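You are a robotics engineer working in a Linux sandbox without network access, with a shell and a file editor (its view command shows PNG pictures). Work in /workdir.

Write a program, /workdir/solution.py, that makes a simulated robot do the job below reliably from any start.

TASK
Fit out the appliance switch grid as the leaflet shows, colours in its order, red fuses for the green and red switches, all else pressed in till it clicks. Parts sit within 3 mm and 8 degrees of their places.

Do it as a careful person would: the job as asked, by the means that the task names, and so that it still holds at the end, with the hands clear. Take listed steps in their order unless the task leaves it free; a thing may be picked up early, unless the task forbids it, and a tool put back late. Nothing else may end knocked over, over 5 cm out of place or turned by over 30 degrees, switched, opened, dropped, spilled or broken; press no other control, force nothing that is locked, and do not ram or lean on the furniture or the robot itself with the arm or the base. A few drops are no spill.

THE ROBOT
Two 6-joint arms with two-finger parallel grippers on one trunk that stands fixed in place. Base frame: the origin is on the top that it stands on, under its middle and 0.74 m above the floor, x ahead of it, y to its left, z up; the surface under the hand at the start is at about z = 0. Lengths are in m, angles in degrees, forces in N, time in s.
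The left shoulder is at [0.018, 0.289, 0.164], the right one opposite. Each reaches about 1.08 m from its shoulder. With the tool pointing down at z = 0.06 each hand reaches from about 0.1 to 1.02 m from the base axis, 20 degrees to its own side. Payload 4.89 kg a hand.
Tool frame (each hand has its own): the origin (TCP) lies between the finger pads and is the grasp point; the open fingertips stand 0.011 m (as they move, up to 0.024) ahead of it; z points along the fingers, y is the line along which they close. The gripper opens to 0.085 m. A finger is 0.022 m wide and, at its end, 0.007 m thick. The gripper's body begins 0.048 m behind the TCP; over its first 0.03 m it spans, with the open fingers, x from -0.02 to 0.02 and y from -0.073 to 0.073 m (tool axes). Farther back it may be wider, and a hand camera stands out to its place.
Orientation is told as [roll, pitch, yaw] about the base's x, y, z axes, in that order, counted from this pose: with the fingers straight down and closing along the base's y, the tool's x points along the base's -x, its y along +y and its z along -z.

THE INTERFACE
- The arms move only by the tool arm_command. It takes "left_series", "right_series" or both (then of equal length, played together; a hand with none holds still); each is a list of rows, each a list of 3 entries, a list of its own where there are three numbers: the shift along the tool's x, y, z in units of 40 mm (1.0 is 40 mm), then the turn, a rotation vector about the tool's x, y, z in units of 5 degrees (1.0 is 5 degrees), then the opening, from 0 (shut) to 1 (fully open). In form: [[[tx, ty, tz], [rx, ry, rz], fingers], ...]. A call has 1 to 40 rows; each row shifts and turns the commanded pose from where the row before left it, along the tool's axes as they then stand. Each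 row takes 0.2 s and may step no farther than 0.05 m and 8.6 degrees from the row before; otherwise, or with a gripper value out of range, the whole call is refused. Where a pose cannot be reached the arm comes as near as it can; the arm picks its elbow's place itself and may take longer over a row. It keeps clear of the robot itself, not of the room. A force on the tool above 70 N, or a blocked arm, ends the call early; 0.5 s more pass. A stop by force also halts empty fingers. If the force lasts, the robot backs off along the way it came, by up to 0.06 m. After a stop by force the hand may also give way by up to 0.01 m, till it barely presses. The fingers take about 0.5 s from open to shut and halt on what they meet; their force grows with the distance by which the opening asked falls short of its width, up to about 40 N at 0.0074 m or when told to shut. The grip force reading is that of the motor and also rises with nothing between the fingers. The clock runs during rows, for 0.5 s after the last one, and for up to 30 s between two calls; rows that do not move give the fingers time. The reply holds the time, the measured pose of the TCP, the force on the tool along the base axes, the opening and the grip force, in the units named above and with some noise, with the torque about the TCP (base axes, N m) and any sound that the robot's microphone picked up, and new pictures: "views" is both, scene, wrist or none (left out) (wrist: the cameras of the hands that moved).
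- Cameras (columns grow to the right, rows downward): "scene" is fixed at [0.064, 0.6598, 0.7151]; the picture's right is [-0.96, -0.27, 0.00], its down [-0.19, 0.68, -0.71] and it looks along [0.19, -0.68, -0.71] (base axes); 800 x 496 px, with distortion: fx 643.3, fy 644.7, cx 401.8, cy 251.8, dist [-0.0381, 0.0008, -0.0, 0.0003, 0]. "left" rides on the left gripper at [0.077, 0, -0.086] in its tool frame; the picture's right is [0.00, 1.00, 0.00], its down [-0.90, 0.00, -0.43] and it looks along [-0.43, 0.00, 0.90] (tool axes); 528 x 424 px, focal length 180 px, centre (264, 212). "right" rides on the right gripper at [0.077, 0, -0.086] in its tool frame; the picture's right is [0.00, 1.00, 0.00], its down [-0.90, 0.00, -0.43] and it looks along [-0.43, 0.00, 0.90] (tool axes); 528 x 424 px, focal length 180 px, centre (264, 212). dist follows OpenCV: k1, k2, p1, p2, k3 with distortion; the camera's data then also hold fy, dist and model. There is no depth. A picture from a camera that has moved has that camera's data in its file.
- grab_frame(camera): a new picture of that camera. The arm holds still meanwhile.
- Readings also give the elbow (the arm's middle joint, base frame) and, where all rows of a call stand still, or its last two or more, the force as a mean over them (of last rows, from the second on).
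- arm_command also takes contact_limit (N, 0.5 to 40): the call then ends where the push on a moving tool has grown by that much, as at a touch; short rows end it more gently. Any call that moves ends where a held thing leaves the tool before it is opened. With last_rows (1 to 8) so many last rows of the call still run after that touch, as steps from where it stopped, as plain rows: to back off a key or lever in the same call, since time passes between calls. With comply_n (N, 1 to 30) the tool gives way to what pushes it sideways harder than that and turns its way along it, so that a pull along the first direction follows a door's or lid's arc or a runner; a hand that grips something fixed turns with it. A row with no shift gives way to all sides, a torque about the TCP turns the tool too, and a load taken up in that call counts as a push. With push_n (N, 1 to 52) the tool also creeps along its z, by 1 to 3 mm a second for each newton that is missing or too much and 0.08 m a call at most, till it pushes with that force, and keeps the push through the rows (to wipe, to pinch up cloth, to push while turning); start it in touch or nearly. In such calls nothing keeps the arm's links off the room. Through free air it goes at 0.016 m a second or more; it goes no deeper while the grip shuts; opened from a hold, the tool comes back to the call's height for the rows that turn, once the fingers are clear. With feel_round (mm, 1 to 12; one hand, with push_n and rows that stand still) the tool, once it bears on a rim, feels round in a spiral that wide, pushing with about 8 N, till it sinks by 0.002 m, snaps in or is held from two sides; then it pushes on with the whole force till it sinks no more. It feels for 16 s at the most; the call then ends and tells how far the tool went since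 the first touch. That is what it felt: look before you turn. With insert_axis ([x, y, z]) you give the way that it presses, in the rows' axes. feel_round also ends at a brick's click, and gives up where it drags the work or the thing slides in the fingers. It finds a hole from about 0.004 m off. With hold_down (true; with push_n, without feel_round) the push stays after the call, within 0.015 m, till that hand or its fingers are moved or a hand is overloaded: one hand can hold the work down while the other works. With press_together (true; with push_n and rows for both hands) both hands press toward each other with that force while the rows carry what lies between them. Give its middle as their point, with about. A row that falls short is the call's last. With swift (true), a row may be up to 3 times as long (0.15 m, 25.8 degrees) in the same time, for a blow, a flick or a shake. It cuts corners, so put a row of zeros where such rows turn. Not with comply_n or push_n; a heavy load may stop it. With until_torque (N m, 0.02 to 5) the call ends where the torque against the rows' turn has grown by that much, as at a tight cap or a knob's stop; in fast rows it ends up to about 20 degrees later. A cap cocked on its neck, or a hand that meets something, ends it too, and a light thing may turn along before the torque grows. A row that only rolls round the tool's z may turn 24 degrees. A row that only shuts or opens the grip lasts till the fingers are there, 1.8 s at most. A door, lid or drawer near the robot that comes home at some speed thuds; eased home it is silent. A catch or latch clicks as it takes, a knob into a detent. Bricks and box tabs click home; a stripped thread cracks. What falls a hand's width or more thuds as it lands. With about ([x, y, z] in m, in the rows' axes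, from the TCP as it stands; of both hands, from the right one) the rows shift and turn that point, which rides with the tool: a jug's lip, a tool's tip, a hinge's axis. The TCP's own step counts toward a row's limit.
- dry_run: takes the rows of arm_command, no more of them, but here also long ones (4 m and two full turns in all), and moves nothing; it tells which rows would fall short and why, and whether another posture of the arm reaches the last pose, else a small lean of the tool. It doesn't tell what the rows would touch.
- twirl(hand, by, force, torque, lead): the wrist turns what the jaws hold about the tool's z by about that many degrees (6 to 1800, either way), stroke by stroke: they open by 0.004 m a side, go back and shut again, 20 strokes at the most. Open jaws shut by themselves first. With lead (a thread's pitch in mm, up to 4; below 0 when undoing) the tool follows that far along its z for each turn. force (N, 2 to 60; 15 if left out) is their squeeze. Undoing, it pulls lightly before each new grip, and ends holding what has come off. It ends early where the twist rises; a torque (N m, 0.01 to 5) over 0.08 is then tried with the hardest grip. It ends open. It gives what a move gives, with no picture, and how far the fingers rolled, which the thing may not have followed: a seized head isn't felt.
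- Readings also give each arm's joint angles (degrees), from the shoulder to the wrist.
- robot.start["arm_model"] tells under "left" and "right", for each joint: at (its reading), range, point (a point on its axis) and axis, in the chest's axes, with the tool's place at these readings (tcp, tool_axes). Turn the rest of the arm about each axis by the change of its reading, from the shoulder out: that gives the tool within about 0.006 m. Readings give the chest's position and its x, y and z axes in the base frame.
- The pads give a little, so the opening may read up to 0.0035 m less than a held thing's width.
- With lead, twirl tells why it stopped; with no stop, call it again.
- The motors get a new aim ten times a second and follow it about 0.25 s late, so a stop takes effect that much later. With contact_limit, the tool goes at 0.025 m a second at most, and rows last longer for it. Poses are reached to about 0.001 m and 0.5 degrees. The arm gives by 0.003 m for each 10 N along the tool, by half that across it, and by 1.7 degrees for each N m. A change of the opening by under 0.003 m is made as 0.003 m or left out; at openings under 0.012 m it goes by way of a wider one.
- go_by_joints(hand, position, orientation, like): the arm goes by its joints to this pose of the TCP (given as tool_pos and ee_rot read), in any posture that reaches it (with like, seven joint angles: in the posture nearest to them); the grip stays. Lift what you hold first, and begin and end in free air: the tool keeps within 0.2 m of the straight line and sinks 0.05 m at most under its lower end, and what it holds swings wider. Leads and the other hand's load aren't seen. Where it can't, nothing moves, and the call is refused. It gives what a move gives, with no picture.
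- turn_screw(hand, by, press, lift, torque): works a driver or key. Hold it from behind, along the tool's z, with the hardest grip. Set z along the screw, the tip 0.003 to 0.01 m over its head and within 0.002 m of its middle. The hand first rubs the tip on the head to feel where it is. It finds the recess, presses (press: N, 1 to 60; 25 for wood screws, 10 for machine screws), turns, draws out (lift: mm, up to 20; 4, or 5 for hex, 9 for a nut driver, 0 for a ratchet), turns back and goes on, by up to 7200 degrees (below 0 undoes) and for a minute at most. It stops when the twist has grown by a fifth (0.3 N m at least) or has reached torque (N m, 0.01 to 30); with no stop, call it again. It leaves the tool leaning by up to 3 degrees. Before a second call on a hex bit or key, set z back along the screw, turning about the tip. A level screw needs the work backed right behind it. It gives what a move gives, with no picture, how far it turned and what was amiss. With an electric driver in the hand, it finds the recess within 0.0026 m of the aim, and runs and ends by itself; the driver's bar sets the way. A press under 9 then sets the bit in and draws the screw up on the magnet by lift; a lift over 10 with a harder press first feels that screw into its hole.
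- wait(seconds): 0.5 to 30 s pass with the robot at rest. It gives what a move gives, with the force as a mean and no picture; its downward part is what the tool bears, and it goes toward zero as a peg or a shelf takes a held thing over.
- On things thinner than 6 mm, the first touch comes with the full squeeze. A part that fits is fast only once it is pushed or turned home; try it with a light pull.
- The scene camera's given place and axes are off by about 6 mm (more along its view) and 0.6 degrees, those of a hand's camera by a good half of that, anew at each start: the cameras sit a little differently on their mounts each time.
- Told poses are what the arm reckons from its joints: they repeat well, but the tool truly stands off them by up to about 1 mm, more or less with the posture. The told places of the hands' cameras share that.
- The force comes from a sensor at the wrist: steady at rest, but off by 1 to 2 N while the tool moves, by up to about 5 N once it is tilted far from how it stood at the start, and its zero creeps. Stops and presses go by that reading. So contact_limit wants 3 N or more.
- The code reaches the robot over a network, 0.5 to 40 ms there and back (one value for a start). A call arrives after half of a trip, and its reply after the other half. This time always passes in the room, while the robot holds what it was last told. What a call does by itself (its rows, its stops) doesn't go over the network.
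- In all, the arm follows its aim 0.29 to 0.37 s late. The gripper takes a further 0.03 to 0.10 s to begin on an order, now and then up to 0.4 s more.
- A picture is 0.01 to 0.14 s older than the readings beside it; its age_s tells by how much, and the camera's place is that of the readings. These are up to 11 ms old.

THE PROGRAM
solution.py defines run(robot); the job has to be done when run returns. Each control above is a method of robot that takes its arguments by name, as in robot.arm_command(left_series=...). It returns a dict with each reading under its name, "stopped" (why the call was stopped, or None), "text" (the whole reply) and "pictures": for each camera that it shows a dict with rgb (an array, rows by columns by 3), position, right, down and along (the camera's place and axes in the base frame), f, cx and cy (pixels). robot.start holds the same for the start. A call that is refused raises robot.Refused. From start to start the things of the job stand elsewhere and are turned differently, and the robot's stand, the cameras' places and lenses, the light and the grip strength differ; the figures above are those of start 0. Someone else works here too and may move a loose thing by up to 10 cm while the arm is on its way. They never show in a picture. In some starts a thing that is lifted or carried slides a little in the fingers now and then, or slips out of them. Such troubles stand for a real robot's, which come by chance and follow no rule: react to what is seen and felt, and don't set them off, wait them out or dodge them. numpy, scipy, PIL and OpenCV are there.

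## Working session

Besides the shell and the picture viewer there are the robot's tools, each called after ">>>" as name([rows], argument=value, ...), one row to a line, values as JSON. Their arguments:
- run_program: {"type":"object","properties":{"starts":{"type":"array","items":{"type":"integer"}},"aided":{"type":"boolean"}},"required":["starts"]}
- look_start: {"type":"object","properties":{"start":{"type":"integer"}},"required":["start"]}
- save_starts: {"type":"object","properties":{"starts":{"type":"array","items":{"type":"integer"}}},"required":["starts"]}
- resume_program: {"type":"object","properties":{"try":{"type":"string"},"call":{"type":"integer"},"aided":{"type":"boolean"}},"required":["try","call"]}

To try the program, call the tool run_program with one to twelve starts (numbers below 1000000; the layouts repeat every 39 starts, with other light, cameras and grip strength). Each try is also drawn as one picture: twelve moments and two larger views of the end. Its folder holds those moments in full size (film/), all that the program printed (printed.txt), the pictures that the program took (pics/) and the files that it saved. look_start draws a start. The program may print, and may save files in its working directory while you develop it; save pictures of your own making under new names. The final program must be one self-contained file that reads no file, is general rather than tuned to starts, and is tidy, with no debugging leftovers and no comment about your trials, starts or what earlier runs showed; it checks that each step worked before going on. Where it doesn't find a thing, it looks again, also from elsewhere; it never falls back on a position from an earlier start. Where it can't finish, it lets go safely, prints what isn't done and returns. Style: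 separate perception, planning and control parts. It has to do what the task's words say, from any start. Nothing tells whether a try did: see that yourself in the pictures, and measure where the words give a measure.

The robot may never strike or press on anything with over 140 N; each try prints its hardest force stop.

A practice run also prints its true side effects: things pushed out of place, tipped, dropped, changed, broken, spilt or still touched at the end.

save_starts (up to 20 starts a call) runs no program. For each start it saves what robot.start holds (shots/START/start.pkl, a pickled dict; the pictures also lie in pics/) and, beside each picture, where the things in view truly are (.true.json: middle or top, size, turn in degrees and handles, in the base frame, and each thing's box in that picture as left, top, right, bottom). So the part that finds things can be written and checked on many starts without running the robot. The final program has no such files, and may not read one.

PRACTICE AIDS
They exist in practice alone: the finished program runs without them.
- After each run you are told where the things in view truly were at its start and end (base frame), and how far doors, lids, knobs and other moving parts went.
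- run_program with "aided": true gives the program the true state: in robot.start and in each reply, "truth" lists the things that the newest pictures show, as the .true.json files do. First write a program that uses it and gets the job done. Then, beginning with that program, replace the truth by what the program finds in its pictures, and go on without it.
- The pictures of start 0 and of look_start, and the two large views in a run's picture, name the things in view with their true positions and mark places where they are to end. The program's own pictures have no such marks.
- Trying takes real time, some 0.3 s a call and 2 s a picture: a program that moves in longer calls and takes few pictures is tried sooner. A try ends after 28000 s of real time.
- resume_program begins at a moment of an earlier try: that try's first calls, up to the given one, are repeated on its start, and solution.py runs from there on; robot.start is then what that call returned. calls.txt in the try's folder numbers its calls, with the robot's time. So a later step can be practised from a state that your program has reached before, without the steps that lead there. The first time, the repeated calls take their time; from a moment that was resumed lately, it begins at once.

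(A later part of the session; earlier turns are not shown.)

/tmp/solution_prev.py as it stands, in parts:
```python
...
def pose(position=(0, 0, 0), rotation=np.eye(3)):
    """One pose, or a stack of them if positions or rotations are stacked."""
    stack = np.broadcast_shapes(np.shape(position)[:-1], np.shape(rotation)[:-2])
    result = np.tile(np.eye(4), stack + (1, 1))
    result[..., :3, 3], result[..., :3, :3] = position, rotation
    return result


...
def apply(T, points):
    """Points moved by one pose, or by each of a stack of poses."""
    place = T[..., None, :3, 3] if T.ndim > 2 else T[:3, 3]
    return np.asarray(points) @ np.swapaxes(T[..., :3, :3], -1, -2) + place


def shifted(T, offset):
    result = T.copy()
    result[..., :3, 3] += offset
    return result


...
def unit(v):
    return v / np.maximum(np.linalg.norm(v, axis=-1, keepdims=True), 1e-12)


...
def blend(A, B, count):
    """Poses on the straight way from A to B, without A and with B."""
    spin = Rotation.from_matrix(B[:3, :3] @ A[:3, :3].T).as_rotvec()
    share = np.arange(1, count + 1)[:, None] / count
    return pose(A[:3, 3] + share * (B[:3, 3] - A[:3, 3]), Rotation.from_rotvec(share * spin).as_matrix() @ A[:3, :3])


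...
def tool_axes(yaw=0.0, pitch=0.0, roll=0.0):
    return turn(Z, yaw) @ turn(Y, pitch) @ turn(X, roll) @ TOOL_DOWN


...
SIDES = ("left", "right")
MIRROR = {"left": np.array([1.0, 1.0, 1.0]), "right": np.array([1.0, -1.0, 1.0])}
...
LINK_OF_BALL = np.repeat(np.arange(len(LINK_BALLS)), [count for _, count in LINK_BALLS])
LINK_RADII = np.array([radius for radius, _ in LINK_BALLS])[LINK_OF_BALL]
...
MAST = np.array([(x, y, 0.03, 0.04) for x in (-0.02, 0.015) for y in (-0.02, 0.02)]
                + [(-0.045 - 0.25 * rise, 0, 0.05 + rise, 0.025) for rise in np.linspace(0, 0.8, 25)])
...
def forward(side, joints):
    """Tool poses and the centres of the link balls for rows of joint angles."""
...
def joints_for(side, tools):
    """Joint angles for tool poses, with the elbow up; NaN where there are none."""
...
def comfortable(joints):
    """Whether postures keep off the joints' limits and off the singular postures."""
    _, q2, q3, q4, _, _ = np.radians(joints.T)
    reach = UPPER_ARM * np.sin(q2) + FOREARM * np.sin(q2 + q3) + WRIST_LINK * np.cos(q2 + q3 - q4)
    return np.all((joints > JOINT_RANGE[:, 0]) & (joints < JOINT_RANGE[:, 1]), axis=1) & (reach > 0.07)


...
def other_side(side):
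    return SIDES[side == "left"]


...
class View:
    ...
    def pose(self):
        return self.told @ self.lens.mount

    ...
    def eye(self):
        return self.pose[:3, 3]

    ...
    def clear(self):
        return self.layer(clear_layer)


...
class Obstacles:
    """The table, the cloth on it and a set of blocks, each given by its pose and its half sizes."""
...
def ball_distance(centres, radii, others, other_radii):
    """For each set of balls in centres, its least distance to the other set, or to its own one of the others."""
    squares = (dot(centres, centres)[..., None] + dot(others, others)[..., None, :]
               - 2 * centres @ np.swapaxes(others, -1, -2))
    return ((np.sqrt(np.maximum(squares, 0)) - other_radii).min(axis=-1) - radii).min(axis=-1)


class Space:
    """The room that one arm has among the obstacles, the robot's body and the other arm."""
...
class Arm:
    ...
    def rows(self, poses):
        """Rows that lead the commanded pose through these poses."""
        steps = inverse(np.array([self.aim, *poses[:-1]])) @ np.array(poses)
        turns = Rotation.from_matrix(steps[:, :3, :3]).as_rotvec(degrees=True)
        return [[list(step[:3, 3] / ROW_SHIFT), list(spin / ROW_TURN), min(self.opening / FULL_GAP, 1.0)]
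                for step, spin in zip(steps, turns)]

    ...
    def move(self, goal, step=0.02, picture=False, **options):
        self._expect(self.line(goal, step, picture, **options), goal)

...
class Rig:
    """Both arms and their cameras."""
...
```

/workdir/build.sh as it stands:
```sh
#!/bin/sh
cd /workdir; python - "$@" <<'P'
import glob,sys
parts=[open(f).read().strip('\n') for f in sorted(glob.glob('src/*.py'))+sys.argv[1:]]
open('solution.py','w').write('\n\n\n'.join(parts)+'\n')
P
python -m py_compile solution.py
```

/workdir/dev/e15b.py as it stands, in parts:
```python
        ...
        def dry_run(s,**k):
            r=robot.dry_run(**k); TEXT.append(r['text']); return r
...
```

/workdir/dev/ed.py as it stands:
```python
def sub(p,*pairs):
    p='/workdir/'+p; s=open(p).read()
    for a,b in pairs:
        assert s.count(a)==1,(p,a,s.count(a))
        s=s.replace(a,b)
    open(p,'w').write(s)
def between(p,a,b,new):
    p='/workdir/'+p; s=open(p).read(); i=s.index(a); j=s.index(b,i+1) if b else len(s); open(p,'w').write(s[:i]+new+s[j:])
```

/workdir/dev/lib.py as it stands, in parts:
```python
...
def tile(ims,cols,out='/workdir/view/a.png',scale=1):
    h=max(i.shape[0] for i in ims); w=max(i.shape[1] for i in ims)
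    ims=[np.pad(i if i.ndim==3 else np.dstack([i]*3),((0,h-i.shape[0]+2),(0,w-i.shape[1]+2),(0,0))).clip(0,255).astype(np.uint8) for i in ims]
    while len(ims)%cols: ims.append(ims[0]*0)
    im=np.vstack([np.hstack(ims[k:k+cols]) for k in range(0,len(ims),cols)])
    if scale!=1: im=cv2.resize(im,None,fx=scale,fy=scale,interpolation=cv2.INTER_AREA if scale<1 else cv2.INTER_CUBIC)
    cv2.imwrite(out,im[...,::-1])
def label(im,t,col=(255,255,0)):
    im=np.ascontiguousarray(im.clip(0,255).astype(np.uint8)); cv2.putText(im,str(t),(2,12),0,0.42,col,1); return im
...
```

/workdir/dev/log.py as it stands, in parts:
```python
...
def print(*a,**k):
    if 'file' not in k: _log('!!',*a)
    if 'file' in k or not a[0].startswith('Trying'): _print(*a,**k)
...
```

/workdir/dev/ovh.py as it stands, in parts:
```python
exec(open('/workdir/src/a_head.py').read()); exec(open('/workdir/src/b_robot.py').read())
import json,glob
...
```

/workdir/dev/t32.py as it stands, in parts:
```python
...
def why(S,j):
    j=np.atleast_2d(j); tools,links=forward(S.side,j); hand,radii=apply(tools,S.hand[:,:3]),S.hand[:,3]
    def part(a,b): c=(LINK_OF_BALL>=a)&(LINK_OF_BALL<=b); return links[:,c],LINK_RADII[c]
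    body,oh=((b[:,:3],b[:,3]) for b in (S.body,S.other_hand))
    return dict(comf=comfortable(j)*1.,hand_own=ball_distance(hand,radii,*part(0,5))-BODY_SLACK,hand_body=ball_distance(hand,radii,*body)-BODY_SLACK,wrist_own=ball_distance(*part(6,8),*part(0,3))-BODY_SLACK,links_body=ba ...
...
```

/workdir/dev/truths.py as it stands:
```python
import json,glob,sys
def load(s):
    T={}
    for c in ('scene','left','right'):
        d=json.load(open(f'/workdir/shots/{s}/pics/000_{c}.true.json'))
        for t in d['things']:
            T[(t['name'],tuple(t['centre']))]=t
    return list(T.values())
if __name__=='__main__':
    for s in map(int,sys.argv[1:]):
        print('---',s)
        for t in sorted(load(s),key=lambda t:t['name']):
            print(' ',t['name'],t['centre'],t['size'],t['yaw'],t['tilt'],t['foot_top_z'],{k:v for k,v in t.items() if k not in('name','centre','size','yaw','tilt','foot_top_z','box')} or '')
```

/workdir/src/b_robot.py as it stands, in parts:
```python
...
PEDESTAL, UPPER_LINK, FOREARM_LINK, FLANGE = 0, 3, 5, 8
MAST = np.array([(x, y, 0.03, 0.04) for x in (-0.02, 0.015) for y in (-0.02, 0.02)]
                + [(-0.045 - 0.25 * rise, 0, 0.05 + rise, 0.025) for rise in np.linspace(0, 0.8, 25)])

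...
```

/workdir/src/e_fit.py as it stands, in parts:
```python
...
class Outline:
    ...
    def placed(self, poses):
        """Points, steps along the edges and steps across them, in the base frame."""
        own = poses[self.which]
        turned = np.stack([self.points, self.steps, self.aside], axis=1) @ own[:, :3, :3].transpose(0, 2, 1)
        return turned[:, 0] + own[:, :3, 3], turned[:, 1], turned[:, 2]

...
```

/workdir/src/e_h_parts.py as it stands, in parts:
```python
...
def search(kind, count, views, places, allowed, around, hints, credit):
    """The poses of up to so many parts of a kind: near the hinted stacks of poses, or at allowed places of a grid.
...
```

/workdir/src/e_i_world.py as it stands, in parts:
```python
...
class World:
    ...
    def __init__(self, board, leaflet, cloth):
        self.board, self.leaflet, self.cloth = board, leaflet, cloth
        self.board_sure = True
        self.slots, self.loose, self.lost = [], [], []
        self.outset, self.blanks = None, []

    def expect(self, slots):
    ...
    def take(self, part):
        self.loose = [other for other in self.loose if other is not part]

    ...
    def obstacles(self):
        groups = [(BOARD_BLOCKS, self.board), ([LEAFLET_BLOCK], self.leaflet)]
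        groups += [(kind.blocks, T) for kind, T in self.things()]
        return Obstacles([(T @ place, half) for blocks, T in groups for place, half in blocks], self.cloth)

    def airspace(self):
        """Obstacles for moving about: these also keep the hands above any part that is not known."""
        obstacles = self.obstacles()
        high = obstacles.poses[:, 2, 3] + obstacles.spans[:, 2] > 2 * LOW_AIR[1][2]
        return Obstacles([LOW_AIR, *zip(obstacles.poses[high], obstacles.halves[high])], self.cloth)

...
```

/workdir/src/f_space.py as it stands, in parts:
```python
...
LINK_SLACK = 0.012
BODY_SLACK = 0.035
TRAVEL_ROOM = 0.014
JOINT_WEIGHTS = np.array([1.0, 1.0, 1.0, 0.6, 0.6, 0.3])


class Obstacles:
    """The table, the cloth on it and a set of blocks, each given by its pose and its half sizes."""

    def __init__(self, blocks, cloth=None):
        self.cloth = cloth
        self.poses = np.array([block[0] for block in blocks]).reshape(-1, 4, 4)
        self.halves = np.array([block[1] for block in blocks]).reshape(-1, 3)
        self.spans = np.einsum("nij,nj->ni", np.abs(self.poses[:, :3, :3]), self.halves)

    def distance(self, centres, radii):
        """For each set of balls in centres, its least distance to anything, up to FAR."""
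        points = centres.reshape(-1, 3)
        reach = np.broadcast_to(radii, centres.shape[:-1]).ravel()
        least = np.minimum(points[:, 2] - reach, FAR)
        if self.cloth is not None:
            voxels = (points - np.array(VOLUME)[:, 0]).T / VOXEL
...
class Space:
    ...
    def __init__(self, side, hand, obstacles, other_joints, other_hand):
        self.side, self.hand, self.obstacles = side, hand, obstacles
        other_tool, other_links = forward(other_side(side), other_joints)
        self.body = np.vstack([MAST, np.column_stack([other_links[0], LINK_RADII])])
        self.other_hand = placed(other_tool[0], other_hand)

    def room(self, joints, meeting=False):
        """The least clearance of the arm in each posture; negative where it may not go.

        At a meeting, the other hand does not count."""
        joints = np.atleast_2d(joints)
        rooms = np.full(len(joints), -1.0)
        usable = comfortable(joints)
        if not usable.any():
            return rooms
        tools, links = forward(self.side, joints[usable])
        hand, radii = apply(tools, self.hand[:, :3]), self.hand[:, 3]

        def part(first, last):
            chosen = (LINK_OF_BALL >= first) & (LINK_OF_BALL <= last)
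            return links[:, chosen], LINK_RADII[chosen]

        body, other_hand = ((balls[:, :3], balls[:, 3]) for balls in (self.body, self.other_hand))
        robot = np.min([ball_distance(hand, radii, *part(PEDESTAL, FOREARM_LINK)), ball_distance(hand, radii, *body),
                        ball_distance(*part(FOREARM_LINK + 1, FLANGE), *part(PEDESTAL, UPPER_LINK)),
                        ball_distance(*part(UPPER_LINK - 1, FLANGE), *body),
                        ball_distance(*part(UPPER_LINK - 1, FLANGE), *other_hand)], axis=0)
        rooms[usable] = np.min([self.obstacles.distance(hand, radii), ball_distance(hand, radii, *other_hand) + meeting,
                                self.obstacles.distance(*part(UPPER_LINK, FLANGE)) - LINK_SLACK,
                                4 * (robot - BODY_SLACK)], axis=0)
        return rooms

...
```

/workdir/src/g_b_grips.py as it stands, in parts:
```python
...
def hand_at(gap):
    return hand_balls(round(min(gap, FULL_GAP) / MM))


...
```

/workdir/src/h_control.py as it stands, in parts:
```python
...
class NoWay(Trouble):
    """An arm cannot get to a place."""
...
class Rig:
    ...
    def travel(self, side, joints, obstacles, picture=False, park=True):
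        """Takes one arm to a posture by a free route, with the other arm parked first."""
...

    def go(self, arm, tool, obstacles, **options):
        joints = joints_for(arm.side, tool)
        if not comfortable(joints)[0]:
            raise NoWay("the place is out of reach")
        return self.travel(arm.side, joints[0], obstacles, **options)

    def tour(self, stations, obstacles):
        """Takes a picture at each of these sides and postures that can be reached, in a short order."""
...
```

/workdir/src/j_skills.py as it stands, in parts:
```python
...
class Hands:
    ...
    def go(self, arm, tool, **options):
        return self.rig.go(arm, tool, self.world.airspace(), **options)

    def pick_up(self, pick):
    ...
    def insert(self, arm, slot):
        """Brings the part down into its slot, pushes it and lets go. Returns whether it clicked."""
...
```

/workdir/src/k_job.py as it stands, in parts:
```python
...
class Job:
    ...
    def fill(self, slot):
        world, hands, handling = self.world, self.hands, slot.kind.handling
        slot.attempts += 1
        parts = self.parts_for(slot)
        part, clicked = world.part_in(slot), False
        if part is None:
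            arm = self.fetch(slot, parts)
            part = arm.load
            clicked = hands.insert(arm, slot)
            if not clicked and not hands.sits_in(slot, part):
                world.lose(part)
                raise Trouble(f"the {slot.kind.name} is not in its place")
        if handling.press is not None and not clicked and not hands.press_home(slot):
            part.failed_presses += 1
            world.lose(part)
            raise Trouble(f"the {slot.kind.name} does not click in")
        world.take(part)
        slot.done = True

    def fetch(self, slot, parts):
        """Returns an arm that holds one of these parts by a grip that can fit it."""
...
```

View /workdir/view/a.png

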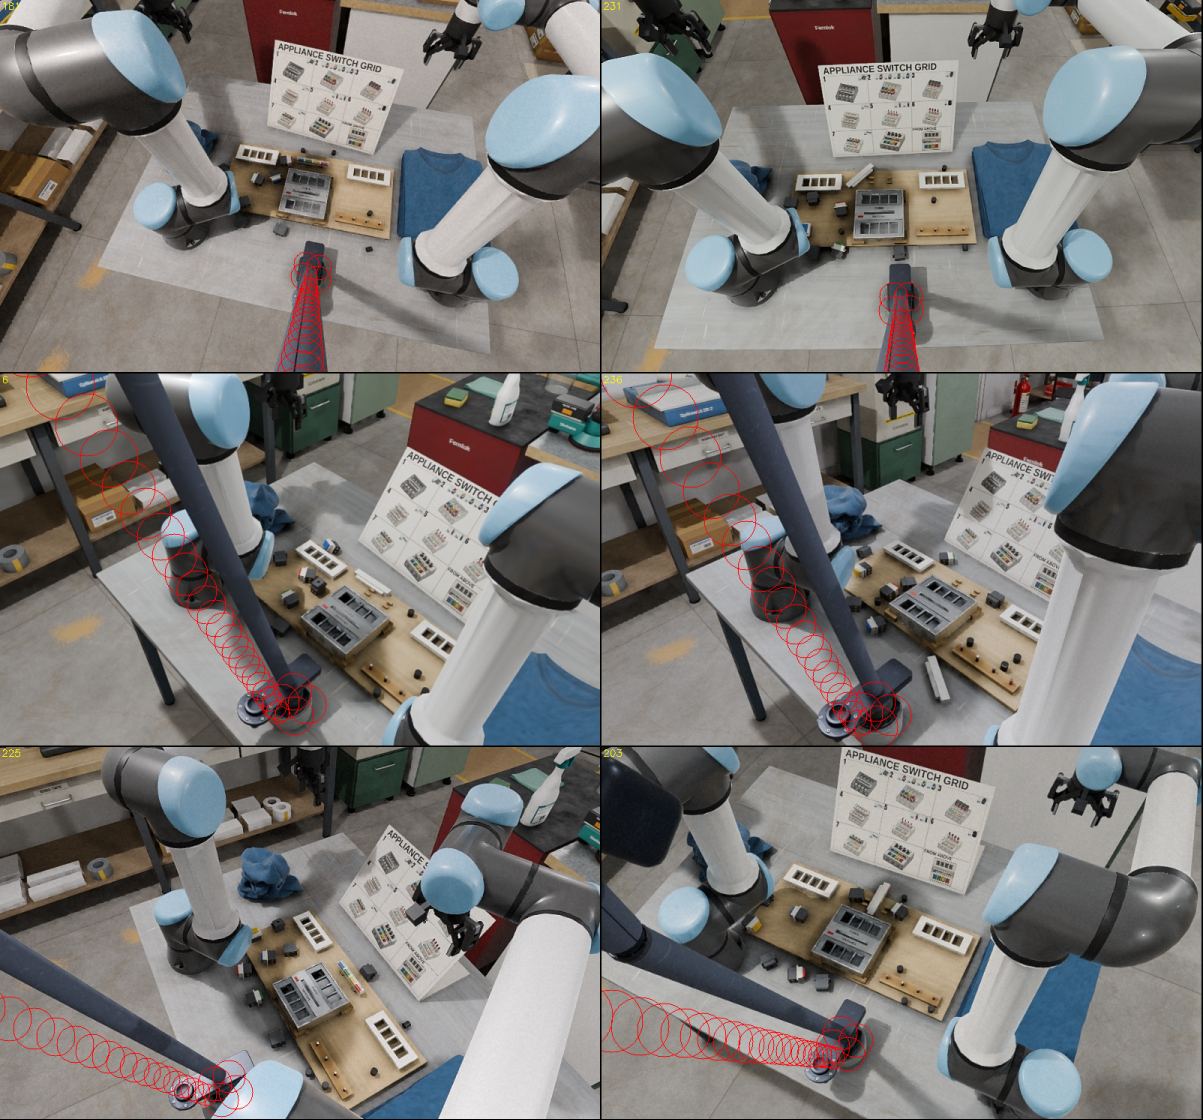

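```bash
cd /workdir/dev && cat > t53.py <<'P'
from lib import *
pts={6:[(177,6),(377,429)],236:[(171,6),(351,435)],225:[(0,277),(293,451)],203:[(51,264),(311,397)]}
ims=[]
for s,P in pts.items():
    d=pickle.load(open(f'/workdir/shots/{s}/start.pkl','rb')); p=d['pictures']['scene']
    R=np.array([p['right'],p['down'],p['along']]); K=np.array([[p['f'],0,p['cx']],[0,p['fy'],p['cy']],[0,0,1]])
    u=cv2.undistortPoints(np.float64(P)[:,None],K,p['dist'])[:,0]; rays=np.c_[u,np.ones(len(u))]@R
    print(s,[(p['position']-r*p['position'][1]/r[1]).round(3) for r in rays])
    x,y=P[1]; y0=min(max(y-90,0),496-160); ims.append(cv2.resize(np.uint8(255*(p['rgb'][y0:y0+160,x-80:x+100]/255)**0.6),None,fx=3,fy=3,interpolation=cv2.INTER_CUBIC))
tile(ims,2)
P
python t53.py
```

```text
6 [array([-0.167,  0.   ,  0.743]), array([-0.031,  0.   ,  0.096])]
236 [array([-0.132,  0.   ,  0.637]), array([-0.026,  0.   ,  0.098])]
225 [array([-0.132,  0.   ,  0.645]), array([-0.012,  0.   ,  0.061])]
203 [array([-0.158,  0.   ,  0.753]), array([-0.028,  0.   ,  0.098])]
```

View /workdir/view/a.png

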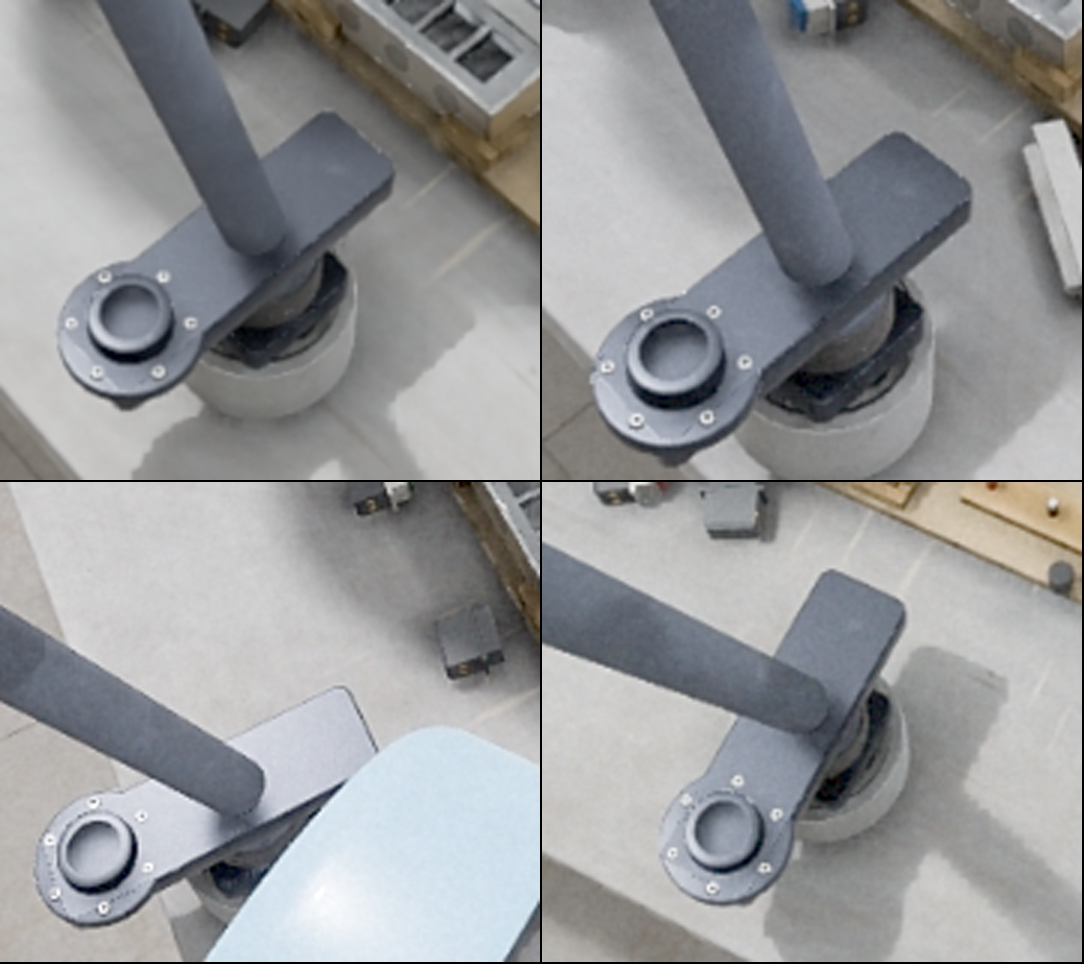

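```bash
cd /workdir/dev && cat > t53.py <<'P'
from lib import *
O={'cl':{6:(406.3,373.3),236:(389.3,380),225:(328.7,404.3),203:(327,336.3)},'cr':{6:(427.7,391),236:(413.7,398.7),203:(352,349)},'foot':{6:(383,414.3),236:(363,424.3),225:(293,438.7),203:(319.7,383.7)},'ring':{6:(340.3,443.3),236:(315.3,457.7),225:(245.3,461.3),203:(292,424.7)}}
for n,obs in O.items():
    A=np.zeros((3,3)); b=np.zeros(3); o=[]
    for s,P in obs.items():
        p=pickle.load(open(f'/workdir/shots/{s}/start.pkl','rb'))['pictures']['scene']
        R=np.array([p['right'],p['down'],p['along']]); K=np.array([[p['f'],0,p['cx']],[0,p['fy'],p['cy']],[0,0,1]])
        u=cv2.undistortPoints(np.float64([P])[:,None],K,p['dist'])[0,0]; r=unit(np.r_[u,1]@R); M=np.eye(3)-np.outer(r,r); A+=M; b+=M@p['position']
        o.append((p['position']+r*(0.11-p['position'][2])/r[2]).round(3))
    print(n,np.linalg.solve(A,b).round(3),o)
ims=[]
for s in (0,2,7,15,18,23,24,35,39):
    d=pickle.load(open(f'/workdir/shots/{s}/start.pkl','rb')); p=d['pictures']['scene']; im=p['rgb'].copy()
    M=np.array([(x,0,0.1,0.027) for x in np.arange(-0.15,0.05,0.03)]+[(0,0,0.03,0.06)]+[(-0.03-0.2*r,0,0.11+r,0.02) for r in np.linspace(0,0.7,20)])
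    R=np.array([p['right'],p['down'],p['along']]); L=(M[:,:3]-p['position'])@R.T
    for (x,y,z),r in zip(L,M[:,3]):
        if z>0.05: cv2.circle(im,(int(p['cx']+p['f']*x/z),int(p['cy']+p['f']*y/z)),int(p['f']*r/z),(255,0,0),1)
    ims.append(label(im,s))
tile(ims,3,scale=0.55)
P
python t53.py
```

```text
cl [0.07  0.032 0.098] [array([0.06 , 0.034, 0.11 ]), array([0.066, 0.023, 0.11 ]), array([0.071, 0.025, 0.11 ]), array([0.069, 0.025, 0.11 ])]
cr [ 0.066 -0.019  0.109] [array([ 0.061, -0.011,  0.11 ]), array([ 0.066, -0.024,  0.11 ]), array([ 0.068, -0.023,  0.11 ])]
foot [-0.005  0.004  0.097] [array([-0.014,  0.005,  0.11 ]), array([-0.01 , -0.005,  0.11 ]), array([-0.003,  0.   ,  0.11 ]), array([-0.006, -0.005,  0.11 ])]
ring [-0.084  0.005  0.107] [array([-0.088,  0.012,  0.11 ]), array([-0.084,  0.   ,  0.11 ]), array([-0.083,  0.003,  0.11 ]), array([-0.081,  0.001,  0.11 ])]
```

View /workdir/view/a.png

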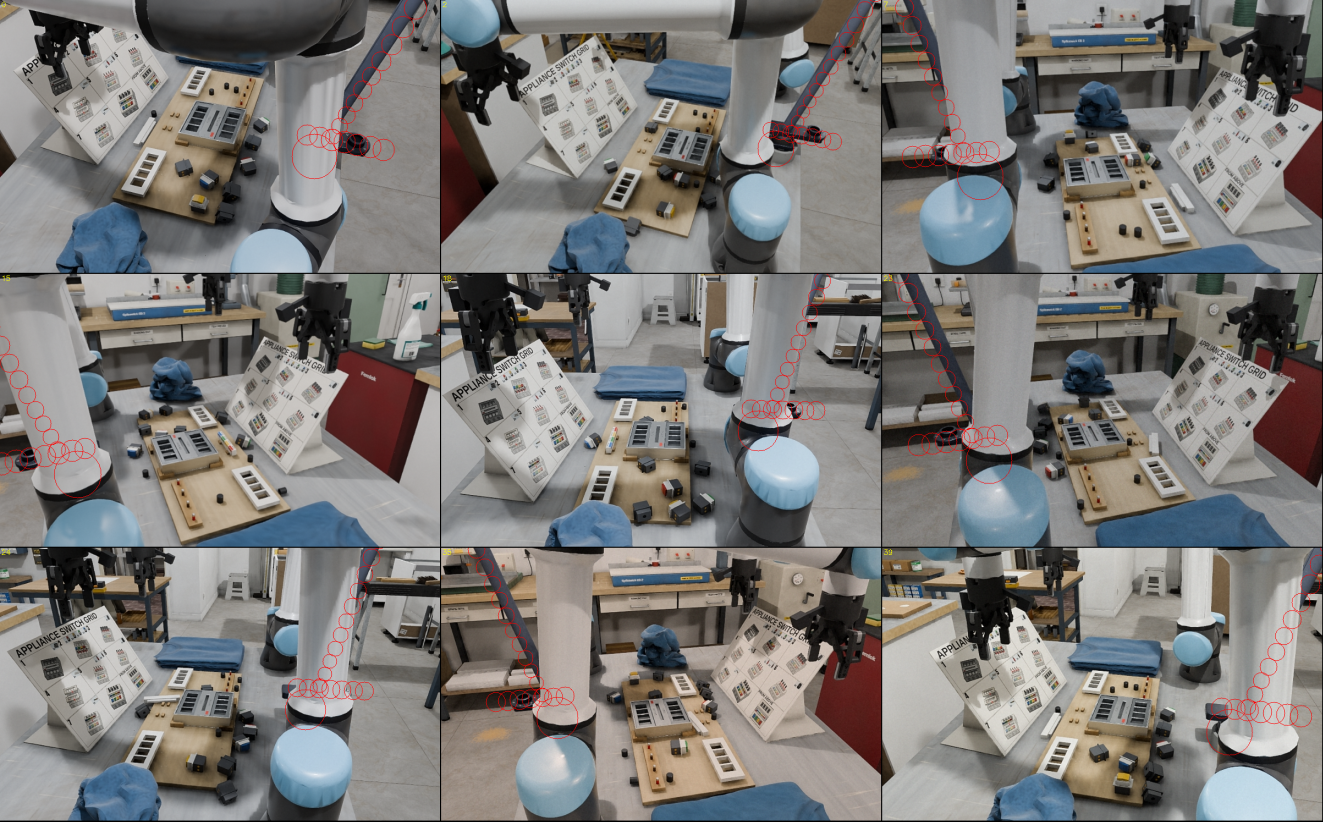

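```bash
cd /workdir && cat > dev/probe_mast.py <<'P'
import pickle,re
def run(robot):
    rig=Rig(robot); rnd=np.random.default_rng(1); out=[]
    none=Obstacles([])
    for side in SIDES:
        arm=rig.arms[side]; arm.move(shifted(arm.aim,(0.38-arm.aim[2,3])*Z))
    for side in SIDES:
        arm=rig.arms[side]; m=MIRROR[side]
        rig.go(arm,pose((0.33,0.0,0.2),tool_axes(0)),Obstacles([(pose((0.7,0,0.135)),(0.2,0.9,0.135))]))
        for n in range(150):
            arm.opening=rnd.choice([0.02,0.046])
            axes=tool_axes(rnd.uniform(-180,180)); axes=Rotation.from_rotvec(np.r_[rnd.normal(0,12,2),0],degrees=True).as_matrix()@axes
            if n%3:
                y,z=rnd.uniform(-0.09,0.09),rnd.choice([0.012,0.025,0.05,0.08,0.12])
                A=pose((0.22,y,z),axes); B=pose((0.22-38*0.005,y,z),axes)
            else:
                x,z=rnd.uniform(0.1,0.33),rnd.choice([0.03,0.08])
                A=pose(np.array([x,-0.08,z])*m,axes); B=pose(np.array([x,-0.08-38*0.008,z])*m,axes)
            poses=[A]+list(blend(A,B,38))
            if not comfortable(joints_for(side,A))[0]: continue
            t=robot.dry_run(**{side+'_series':arm.rows(poses)})['text']
            out.append((side,arm.opening,np.array(poses),t,rig.arms[other_side(side)].joints))
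    pickle.dump(out,open('probe.pkl','wb')); print(len(out))
P
./build.sh dev/probe_mast.py
```

```text
(no output)
```

>>> run_program(starts=[0])

```text
start 0: the program ran to its end; ended at 19 s after 287 calls; force stops 0; side effects: none; picture: runs/029_start0/film.png
truly, at the start (base frame, m): brown fuse middle [0.24, -0.207, 0.025], turned -90.0 degrees; red fuse middle [0.24, -0.165, 0.025], turned -90.0 degrees; brown fuse middle [0.24, -0.249, 0.025], turned -90.0 degrees; red fuse middle [0.24, -0.291, 0.025], turned -90.0 degrees; blue fridge switch middle [0.246, 0.144, 0.025], turned -113.0 degrees; fuse holder middle [0.319, 0.125, 0.024], turned 38.0 degrees; fuse cap middle [0.487, -0.064, 0.009], turned 98.0 degrees; green hood switch middle [0.162, -0.102, 0.013], turned 59.0 degrees; fuse holder middle [0.171, -0.023, 0.012], turned 171.0 degrees; fuse cap middle [0.346, -0.2, 0.021], turned 76.0 degrees; yellow washer switch middle [0.245, 0.223, 0.034], turned -90.0 degrees; fuse holder middle [0.185, 0.157, 0.019], turned -180.0 degrees; fuse cap middle [0.308, -0.243, 0.021], turned -108.0 degrees; red hob switch middle [0.166, 0.064, 0.013], turned 124.0 degrees; fuse holder middle [0.184, 0.22, 0.019], turned -170.0 degrees; fuse cap middle [0.273, -0.232, 0.021], turned 159.0 degrees
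truly, at the end (base frame, m): brown fuse middle [0.24, -0.207, 0.025], turned -90.0 degrees; red fuse middle [0.24, -0.165, 0.025], turned -90.0 degrees; brown fuse middle [0.24, -0.249, 0.025], turned -90.0 degrees; red fuse middle [0.24, -0.291, 0.025], turned -90.0 degrees; blue fridge switch middle [0.246, 0.144, 0.025], turned -113.0 degrees; fuse holder middle [0.319, 0.125, 0.024], turned 38.0 degrees; fuse cap middle [0.487, -0.064, 0.009], turned 98.0 degrees; green hood switch middle [0.162, -0.102, 0.013], turned 59.0 degrees; fuse holder middle [0.171, -0.023, 0.012], turned 171.0 degrees; fuse cap middle [0.346, -0.2, 0.021], turned 76.0 degrees; yellow washer switch middle [0.245, 0.223, 0.034], turned -90.0 degrees; fuse holder middle [0.185, 0.157, 0.019], turned -180.0 degrees; fuse cap middle [0.308, -0.243, 0.021], turned -108.0 degrees; red hob switch middle [0.166, 0.064, 0.013], turned 124.0 degrees; fuse holder middle [0.184, 0.22, 0.019], turned -170.0 degrees; fuse cap middle [0.273, -0.232, 0.021], turned 159.0 degrees
277
```

```bash
cd /workdir/dev && cat > t54.py <<'P'
from t32 import *
import re
P=pickle.load(open('../runs/029_start0/probe.pkl','rb'))
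BAR=np.array([(x,y,0.096,0.014) for x in np.linspace(-0.1,0.054,12) for y in(-0.011,0.011)]+[(0,0,z,0.045) for z in(0.02,)])
POLE=np.array([(-0.007-0.24*r,0,0.11+r,0.018) for r in np.linspace(0,0.75,50)])
rows=[]
for side,gap,poses,t,oj in P:
    m=re.search(r'would fall short: row (\d+).*?\(row \d+: (.*?);',t)
    k=int(m.group(1))-1 if m else len(poses); reason=m.group(2) if m else 'ok'
    if k==0: continue
    J=joints_for(side,poses[:k+1]); 
    if not comfortable(J[:k]).all(): k=np.argmin(comfortable(J)); reason='ok'
    if k==0: continue
    J=J[:k]; T,L=forward(side,J); h=hand_at(gap); H=apply(T,h[:,:3]); c=LINK_OF_BALL>=2
    d=lambda A,r,B: ball_distance(A,r,B[:,:3],B[:,3])*1000
    w=why(Space(side,h,Obstacles([]),oj,hand_at(0.085)),J)
    OB=np.column_stack([forward(other_side(side),oj)[1][0],LINK_RADII])
    D=np.array([d(H,h[:,3],BAR),d(H,h[:,3],POLE),d(L[:,c],LINK_RADII[c],BAR),d(L[:,c],LINK_RADII[c],POLE),d(H,h[:,3],OB),d(L[:,c],LINK_RADII[c],OB),w['hand_own']*1000+35,w['wrist_own']*1000+35,w['links_oh']*1000+35,d(H,h[:,3],MAST),d(L[:,c],LINK_RADII[c],MAST)])
    rows.append((reason,D[:,-1],D.min(1)))
names='hand_bar hand_pole link_bar link_pole hand_oarm link_oarm hand_own wrist_own link_ohand'.split()
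from collections import Counter; print(Counter(r[0] for r in rows))
for i,n in enumerate(names):
    v=sorted(round(r[1][i]) for r in rows if 'body' in r[0] and r[1][:9].argmin()==i); print(n,len(v),v)
print('other',[(r[0],r[1][:9].round()) for r in rows if 'body' not in r[0] and r[0]!='ok'][:6])
print('old hand',sorted(round(r[1][9]) for r in rows if 'body' in r[0] and r[1][:9].argmin()==0))
print('old link',sorted(round(r[1][10]) for r in rows if 'body' in r[0] and r[1][:9].argmin()==3))
P
python t54.py
```

```text
Counter({"the arm would meet the robot's body": 141, 'ok': 71, 'the arm would meet the other arm': 24})
hand_bar 97 [-26, -24, -22, -21, -20, -19, -18, -18, -17, -17, -17, -17, -17, -17, -17, -16, -16, -16, -16, -15, -15, -15, -15, -15, -15, -15, -15, -15, -14, -14, -14, -14, -14, -14, -13, -13, -13, -13, -12, -12, -12, -12, -11, -11, -11, -11, -10, -10, -10, -10, -10, -9, -9, -8, -8, -8, -8, -8, -7, -7, -7, -7, -7, -6, -6, -6, -6, -6, -5, -5, -3, -3, -3, -2, -2, -1, -1, 0, 0, 0, 1, 3, 5, 6, 6, 7, 7, 9, 9, 9, 10, 12, 14, 16, 16, 16, 18]
hand_pole 16 [-7, -7, -6, -5, -5, -4, -3, -2, -1, 1, 1, 3, 5, 7, 11, 17]
link_bar 5 [-26, -23, -15, -1, 47]
link_pole 13 [0, 0, 0, 0, 1, 1, 2, 4, 4, 5, 13, 21, 30]
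hand_oarm 8 [10, 15, 21, 21, 23, 27, 28, 44]
link_oarm 1 [34]
hand_own 0 []
wrist_own 1 [19]
link_ohand 0 []
other [('the arm would meet the other arm', array([238., 264., 175.,  50.,  26.,  36.,  86., 279., 154.])), ('the arm would meet the other arm', array([254., 288., 256.,  53.,  22.,  34.,  98., 274., 125.])), ('the arm would meet the other arm', array([230., 259., 137.,  45.,   2.,  25.,  99., 284., 165.])), ('the arm would meet the other arm', array([252., 286., 216.,  69.,  16.,  74., 105., 278., 119.])), ('the arm would meet the other arm', array([188., 214., 228.,  63.,  22.,  40., 141., 272., 111.])), ('the arm would meet the other arm', array([174., 184., 194.,  51.,  21.,  15., 119., 275., 159.]))]
old hand [-13, -12, -11, -10, -9, -9, -7, -7, -7, -7, -6, -6, -6, -6, -6, -6, -5, -5, -3, -3, -3, -3, -2, -2, -2, -2, -1, 0, 0, 1, 1, 1, 2, 2, 2, 2, 2, 3, 3, 4, 4, 4, 4, 4, 5, 5, 6, 6, 6, 6, 6, 8, 8, 9, 9, 10, 10, 10, 10, 11, 11, 11, 12, 13, 13, 13, 13, 14, 14, 16, 16, 17, 19, 19, 19, 20, 20, 20, 21, 21, 21, 22, 23, 23, 28, 28, 29, 32, 33, 34, 34, 35, 35, 35, 42, 43, 45]
old link [34, 44, 45, 45, 45, 46, 47, 48, 48, 48, 57, 67, 73]
```

```bash
cd /workdir/dev && cat >> t54.py <<'P'
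from scipy.optimize import least_squares
R=[]
for side,gap,poses,t,oj in P:
    m=re.search(r'would fall short: row (\d+).*?\(row \d+: (.*?);',t)
    if not m or 'body' not in m.group(2): continue
    k=int(m.group(1))-1
    if k==0: continue
    J=joints_for(side,poses[k-1:k+1])
    if not comfortable(J).all(): continue
    T,L=forward(side,J[1]); h=hand_at(gap); H=placed(T[0],h); LL=np.c_[L[0],LINK_RADII][LINK_OF_BALL>=2]
    A=np.vstack([H,LL]); M=np.vstack([BAR,POLE]); D=cdist(A[:,:3],M[:,:3])-A[:,3:]-M[:,3]; i,j=np.unravel_index(D.argmin(),D.shape)
    if D.min()>0.004: print(side,round(D.min()*1000),'hand ball' if i<len(H) else f'link {LINK_OF_BALL[LINK_OF_BALL>=2][i-len(H)]}',(h[i]*1000).round() if i<len(H) else '',(A[i,:3]*1000).round(),(M[j]*1000).round(),J[1].round())
P
python t54.py | tail -n +14 | cut -c1-190
```

```text
left 84 link 4  [-43. 150. 514.] [-103.    0.  508.   18.] [ 77.  34.  89. 133. 101.  41.]
left 7 hand ball [ -7.  59. -69.   8.] [  4. -20. 172.] [-22.   0. 171.  18.] [ 73.   3. 130. 151.  83. 121.]
left 51 link 7  [112. -64. 169.] [ 54. -11.  96.  14.] [ 68.  38. 106. 174.  78.  25.]
left 62 link 4  [-29. 122. 495.] [-95.   0. 477.  18.] [ 76.  39.  79. 121.  97.  -5.]
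left 8 hand ball [  7. -61. -76.   8.] [ 29.  40. 101.] [26. 11. 96. 14.] [ 75.   4. 157. 177.  95.  87.]
left 4 hand ball [ -7.  59. -69.   8.] [  2. -26. 133.] [-11.   0. 125.  18.] [ 70.   9. 136. 166.  77. 134.]
left 69 link 4  [-26. 127. 500.] [-95.   0. 477.  18.] [ 75.  38.  93. 143. 101.  23.]
left 43 hand ball [ -7.  58. -64.   8.] [108.  45.  91.] [54. 11. 96. 14.] [  55.    2.  160.  177.   83. -100.]
left 5 hand ball [-14.  18. -88.  22.] [ 74. -41. 114.] [ 54. -11.  96.  14.] [ 70.  17. 121. 129.  92. 162.]
left 44 link 4  [ 15.  68. 448.] [-84.   0. 431.  18.] [70. 48. 58. 91. 88. 28.]
left 18 link 4  [ 29.  14. 365.] [-62.   0. 340.  18.] [ 71.  62.  32.  80.  91. -60.]
left 14 hand ball [-13. -16. -34.   8.] [68. 43. 88.] [54. 11. 96. 14.] [ 56.  -5. 147. 147.  76. -42.]
left 13 hand ball [  7.  59. -69.   8.] [  3. -25. 186.] [-25.   0. 187.  18.] [ 78.   7. 118. 126.  94. 110.]
left 11 hand ball [-13. -26. -36.   8.] [64. 42. 91.] [54. 11. 96. 14.] [ 56.  -5. 145. 139.  78. -23.]
right 62 link 4  [  -6. -108.  487.] [-91.   0. 462.  18.] [ 72.  40.  86. 136.  83. -12.]
right 16 hand ball [-10.  16.  24.   1.] [ 43. -41. 105.] [ 40. -11.  96.  14.] [ 79. -17. 151. 157. 101.  38.]
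right 5 hand ball [  7. -48. -29.   8.] [74.  9. 79.] [54. 11. 96. 14.] [ 51.  22. 120. 106.  60. 102.]
right 6 link 8  [112.  30. 103.] [54. 11. 96. 14.] [ 61.  21. 141. 183.  74. 130.]
right 12 hand ball [-40.   7. -94.  15.] [ 76. -29. 125.] [ 54. -11.  96.  14.] [ 59.  -0. 149. 154.  80. -33.]
right 6 hand ball [ -7. -59. -69.   8.] [ 40. -37. 105.] [ 40. -11.  96.  14.] [ 74.  -1. 154. 165.  93. -82.]
right 36 link 4  [-13. -85. 461.] [-88.   0. 447.  18.] [ 74.  46.  76. 125. 107. -16.]
right 36 link 4  [  1. -73. 451.] [-84.   0. 431.  18.] [ 73.  47.  74. 132. 100.  51.]
right 37 link 4  [ 25. -49. 423.] [-77.   0. 401.  18.] [ 70.  52.  58. 100.  87. 143.]
right 8 link 8  [ 26. -12. 258.] [-40.   0. 248.  18.] [ 78.   7. 139. 180. 102. -20.]
right 16 hand ball [-13.  16. -34.   8.] [ 70. -43.  86.] [ 54. -11.  96.  14.] [ 62.  -4. 148. 151.  86. -24.]
right 9 hand ball [ -7.  59. -69.   8.] [ 25. -41.  91.] [ 26. -11.  96.  14.] [ 65.  -1. 143. 136.  90.  11.]
right 6 hand ball [ -7.  58. -64.   8.] [ 40. -38.  96.] [ 40. -11.  96.  14.] [ 64.  -1. 155. 167.  90.  29.]
right 27 link 4  [  9. -54. 428.] [-77.   0. 401.  18.] [ 72.  52.  61. 105. 101. -25.]
right 54 link 4  [ 25. -72. 454.] [-84.   0. 431.  18.] [ 69.  47.  71. 106.  70. 157.]
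right 18 hand ball [-10. -29.  21.   1.] [13. 42. 67.] [ 0.  0. 20. 45.] [ 75.  16. 111. 113.  86. 135.]
```

```bash
cd /workdir/dev && cat t10.py | head -30; cat > /tmp/e.py <<'P'
import sys; sys.path.insert(0,'/workdir/dev')
from ed import *
sub('src/b_robot.py',('''MAST = np.array([(x, y, 0.03, 0.04) for x in (-0.02, 0.015) for y in (-0.02, 0.02)]
                + [(-0.045 - 0.25 * rise, 0, 0.05 + rise, 0.025) for rise in np.linspace(0, 0.8, 25)])''',
'''# The mast between the arms: its foot, the bar on that, and the pole.
MAST = np.array([(0, 0, 0.02, 0.05)] + [(x, 0, 0.09, 0.027) for x in np.linspace(-0.09, 0.045, 7)]
                + [(-0.007 - 0.24 * rise, 0, 0.11 + rise, 0.021) for rise in np.linspace(0, 0.75, 30)])'''))
sub('src/f_space.py',('BODY_SLACK = 0.035\n','BODY_SLACK, MAST_SLACK = 0.035, 0.012\n'),
('JOINT_WEIGHTS = np.array([1.0, 1.0, 1.0, 0.6, 0.6, 0.3])\n','JOINT_WEIGHTS = np.array([1.0, 1.0, 1.0, 0.6, 0.6, 0.3])\nALIKE = 15\n'),
('''each given by its pose and its half sizes."""

    def __init__(self, blocks, cloth=None):
        self.cloth = cloth
''','''each given by its pose and its half sizes.

    refused: sides and postures that an arm could not get to; the like of them are shunned."""

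    def __init__(self, blocks, cloth=None, refused=()):
        self.cloth, self.refused = cloth, refused
'''),
('''        self.body = np.vstack([MAST, np.column_stack([other_links[0], LINK_RADII])])
''','''        self.body = np.vstack([MAST - (0, 0, 0, BODY_SLACK - MAST_SLACK), np.column_stack([other_links[0], LINK_RADII])])
'''),
('''        usable = comfortable(joints)
        if not usable.any():''','''        usable = comfortable(joints)
        for posture in (posture for side, posture in self.obstacles.refused if side == self.side):
            usable &= np.linalg.norm((joints - posture) * JOINT_WEIGHTS, axis=1) > ALIKE
        if not usable.any():'''))
sub('src/e_i_world.py',('''        self.outset, self.blanks = None, []
''','''        self.outset, self.blanks, self.refused = None, [], []
'''),
('''        return Obstacles([(T @ place, half) for blocks, T in groups for place, half in blocks], self.cloth)''',
'''        blocks = [(T @ place, half) for blocks, T in groups for place, half in blocks]
        return Obstacles(blocks, self.cloth, self.refused)'''))
sub('src/j_skills.py',('''        return self.rig.go(arm, tool, self.world.airspace(), **options)
''','''        """Takes an arm to a tool pose; if there is no way, the next plans shun that posture."""
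        joints = joints_for(arm.side, tool)
        if not comfortable(joints)[0]:
            raise NoWay("the place is out of reach")
        try:
            return self.rig.travel(arm.side, joints[0], self.world.airspace(), **options)
        except NoWay:
            self.world.refused.append((arm.side, joints[0]))
            raise
'''))
sub('src/h_control.py',('''    def go(self, arm, tool, obstacles, **options):
        joints = joints_for(arm.side, tool)
        if not comfortable(joints)[0]:
            raise NoWay("the place is out of reach")
        return self.travel(arm.side, joints[0], obstacles, **options)

''',''))
sub('src/k_job.py',('''        world.take(part)
        slot.done = True
''','''        world.take(part)
        world.refused.clear()
        slot.done = True
'''))
P
python /tmp/e.py; grep -n "rig.go\|\.go(" ../src/*.py | cut -c1-110; ls ../runs | tr '\n' ' '
```

```text
from lib import *
def make_world(s,fresh=False):
    V,B,L=survey_data(s); f=f'/workdir/dev/world{s}.pkl'
    W=World(B,L,None); order=read_order(V,L); W.expect([x for st in leaflet_steps(order) for x in st])
    if fresh or not os.path.exists(f):
        W.cloth=find_cloth(V); W.update(V[10:],*W.region(),False)
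        pickle.dump((W.cloth,[(p.kind.name,p.pose) for p in W.loose]),open(f,'wb'))
    else:
        W.cloth,P=pickle.load(open(f,'rb')); K={p.kind.name:p.kind for p in W.lost}
        for n,T in P: W._take_in(K[n],T)
    return W,V,order
if __name__=='__main__':
  for s in [int(a) for a in sys.argv[1:] if a.isdigit()]:
    t=time.time(); W,V,order=make_world(s,True); T=truths.load(s%39); txt=''
    for p in W.loose:
        U,k=p.pose,p.kind; e=min(T,key=lambda t:np.linalg.norm(t['centre']-U[:3,3])); d=np.linalg.norm(e['centre']-U[:3,3])*1000; tilt=np.degrees(np.arccos(U[2,2]))
        same=e['name'].split()[-1]==k.name.split()[-1] and e['name'].split()[0]==k.name.split()[0]
        dt=abs(tilt-e.get('tilt',0)); dt=min(dt,180-dt) if 'fuse'==k.name[-4:] or k is PLATE else dt
        if d<25 and not(d<2.5 and same and dt<4): txt+=f' {k.name}(!{d:.0f},{tilt:.0f}/{e.get("tilt")})'
    print(s,order,f'{time.time()-t:.0f}s','lost',[p.kind.name for p in W.lost],txt,flush=True)
../src/j_skills.py:32:        view = self.go(arm, backed(part.pose @ pick.reach, PICK_BACK), picture=True)
../src/j_skills.py:89:        self.go(giver, meeting @ giver.grip().pose, picture=True)
../src/j_skills.py:92:        self.go(taker, backed(giver.tool @ giver.grasp @ grip.pose, HANDOVER_BACK), pict
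../src/j_skills.py:120:        self.go(arm, tool_at(world.board, handling.engage + HIGH_HOVER), picture=True)
../src/j_skills.py:156:            self.go(arm, shifted(tool, 0.04 * Z), picture=True)
../src/j_skills.py:178:        self.go(arm, shifted(tool, 0.04 * Z))
../src/j_skills.py:193:        self.go(arm, shifted(tool, PICK_BACK * Z))
002_start1 004_start0 005_start1 006_start1 007_start1 008_start1 009_start14 010_start14 011_start4 012_start4 013_start14 014_start40 014_start41 014_start42 014_start43 014_start44 014_start45 014_start46 014_start47 014_start48 014_start49 014_start50 014_start51 015_start103 015_start104 015_start106 015_start115 015_start78 015_start79 015_start81 015_start92 015_start93 015_start94 015_start98 015_start99 016_start81 017_start92 018_start92 018_start93 019_start79 019_start92 019_start93 019_start94 020_start117 020_start118 020_start119 020_start120 020_start121 020_start122 020_start123 020_start124 020_start125 020_start126 021_start0 022_start157 022_start164 022_start177 022_start184 022_start190 022_start192 023_start157 023_start174 023_start179 023_start182 023_start187 023_start189 024_start172 024_start176 024_start181 024_start185 024_start191 024_start193 026_start181 029_start0 
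```

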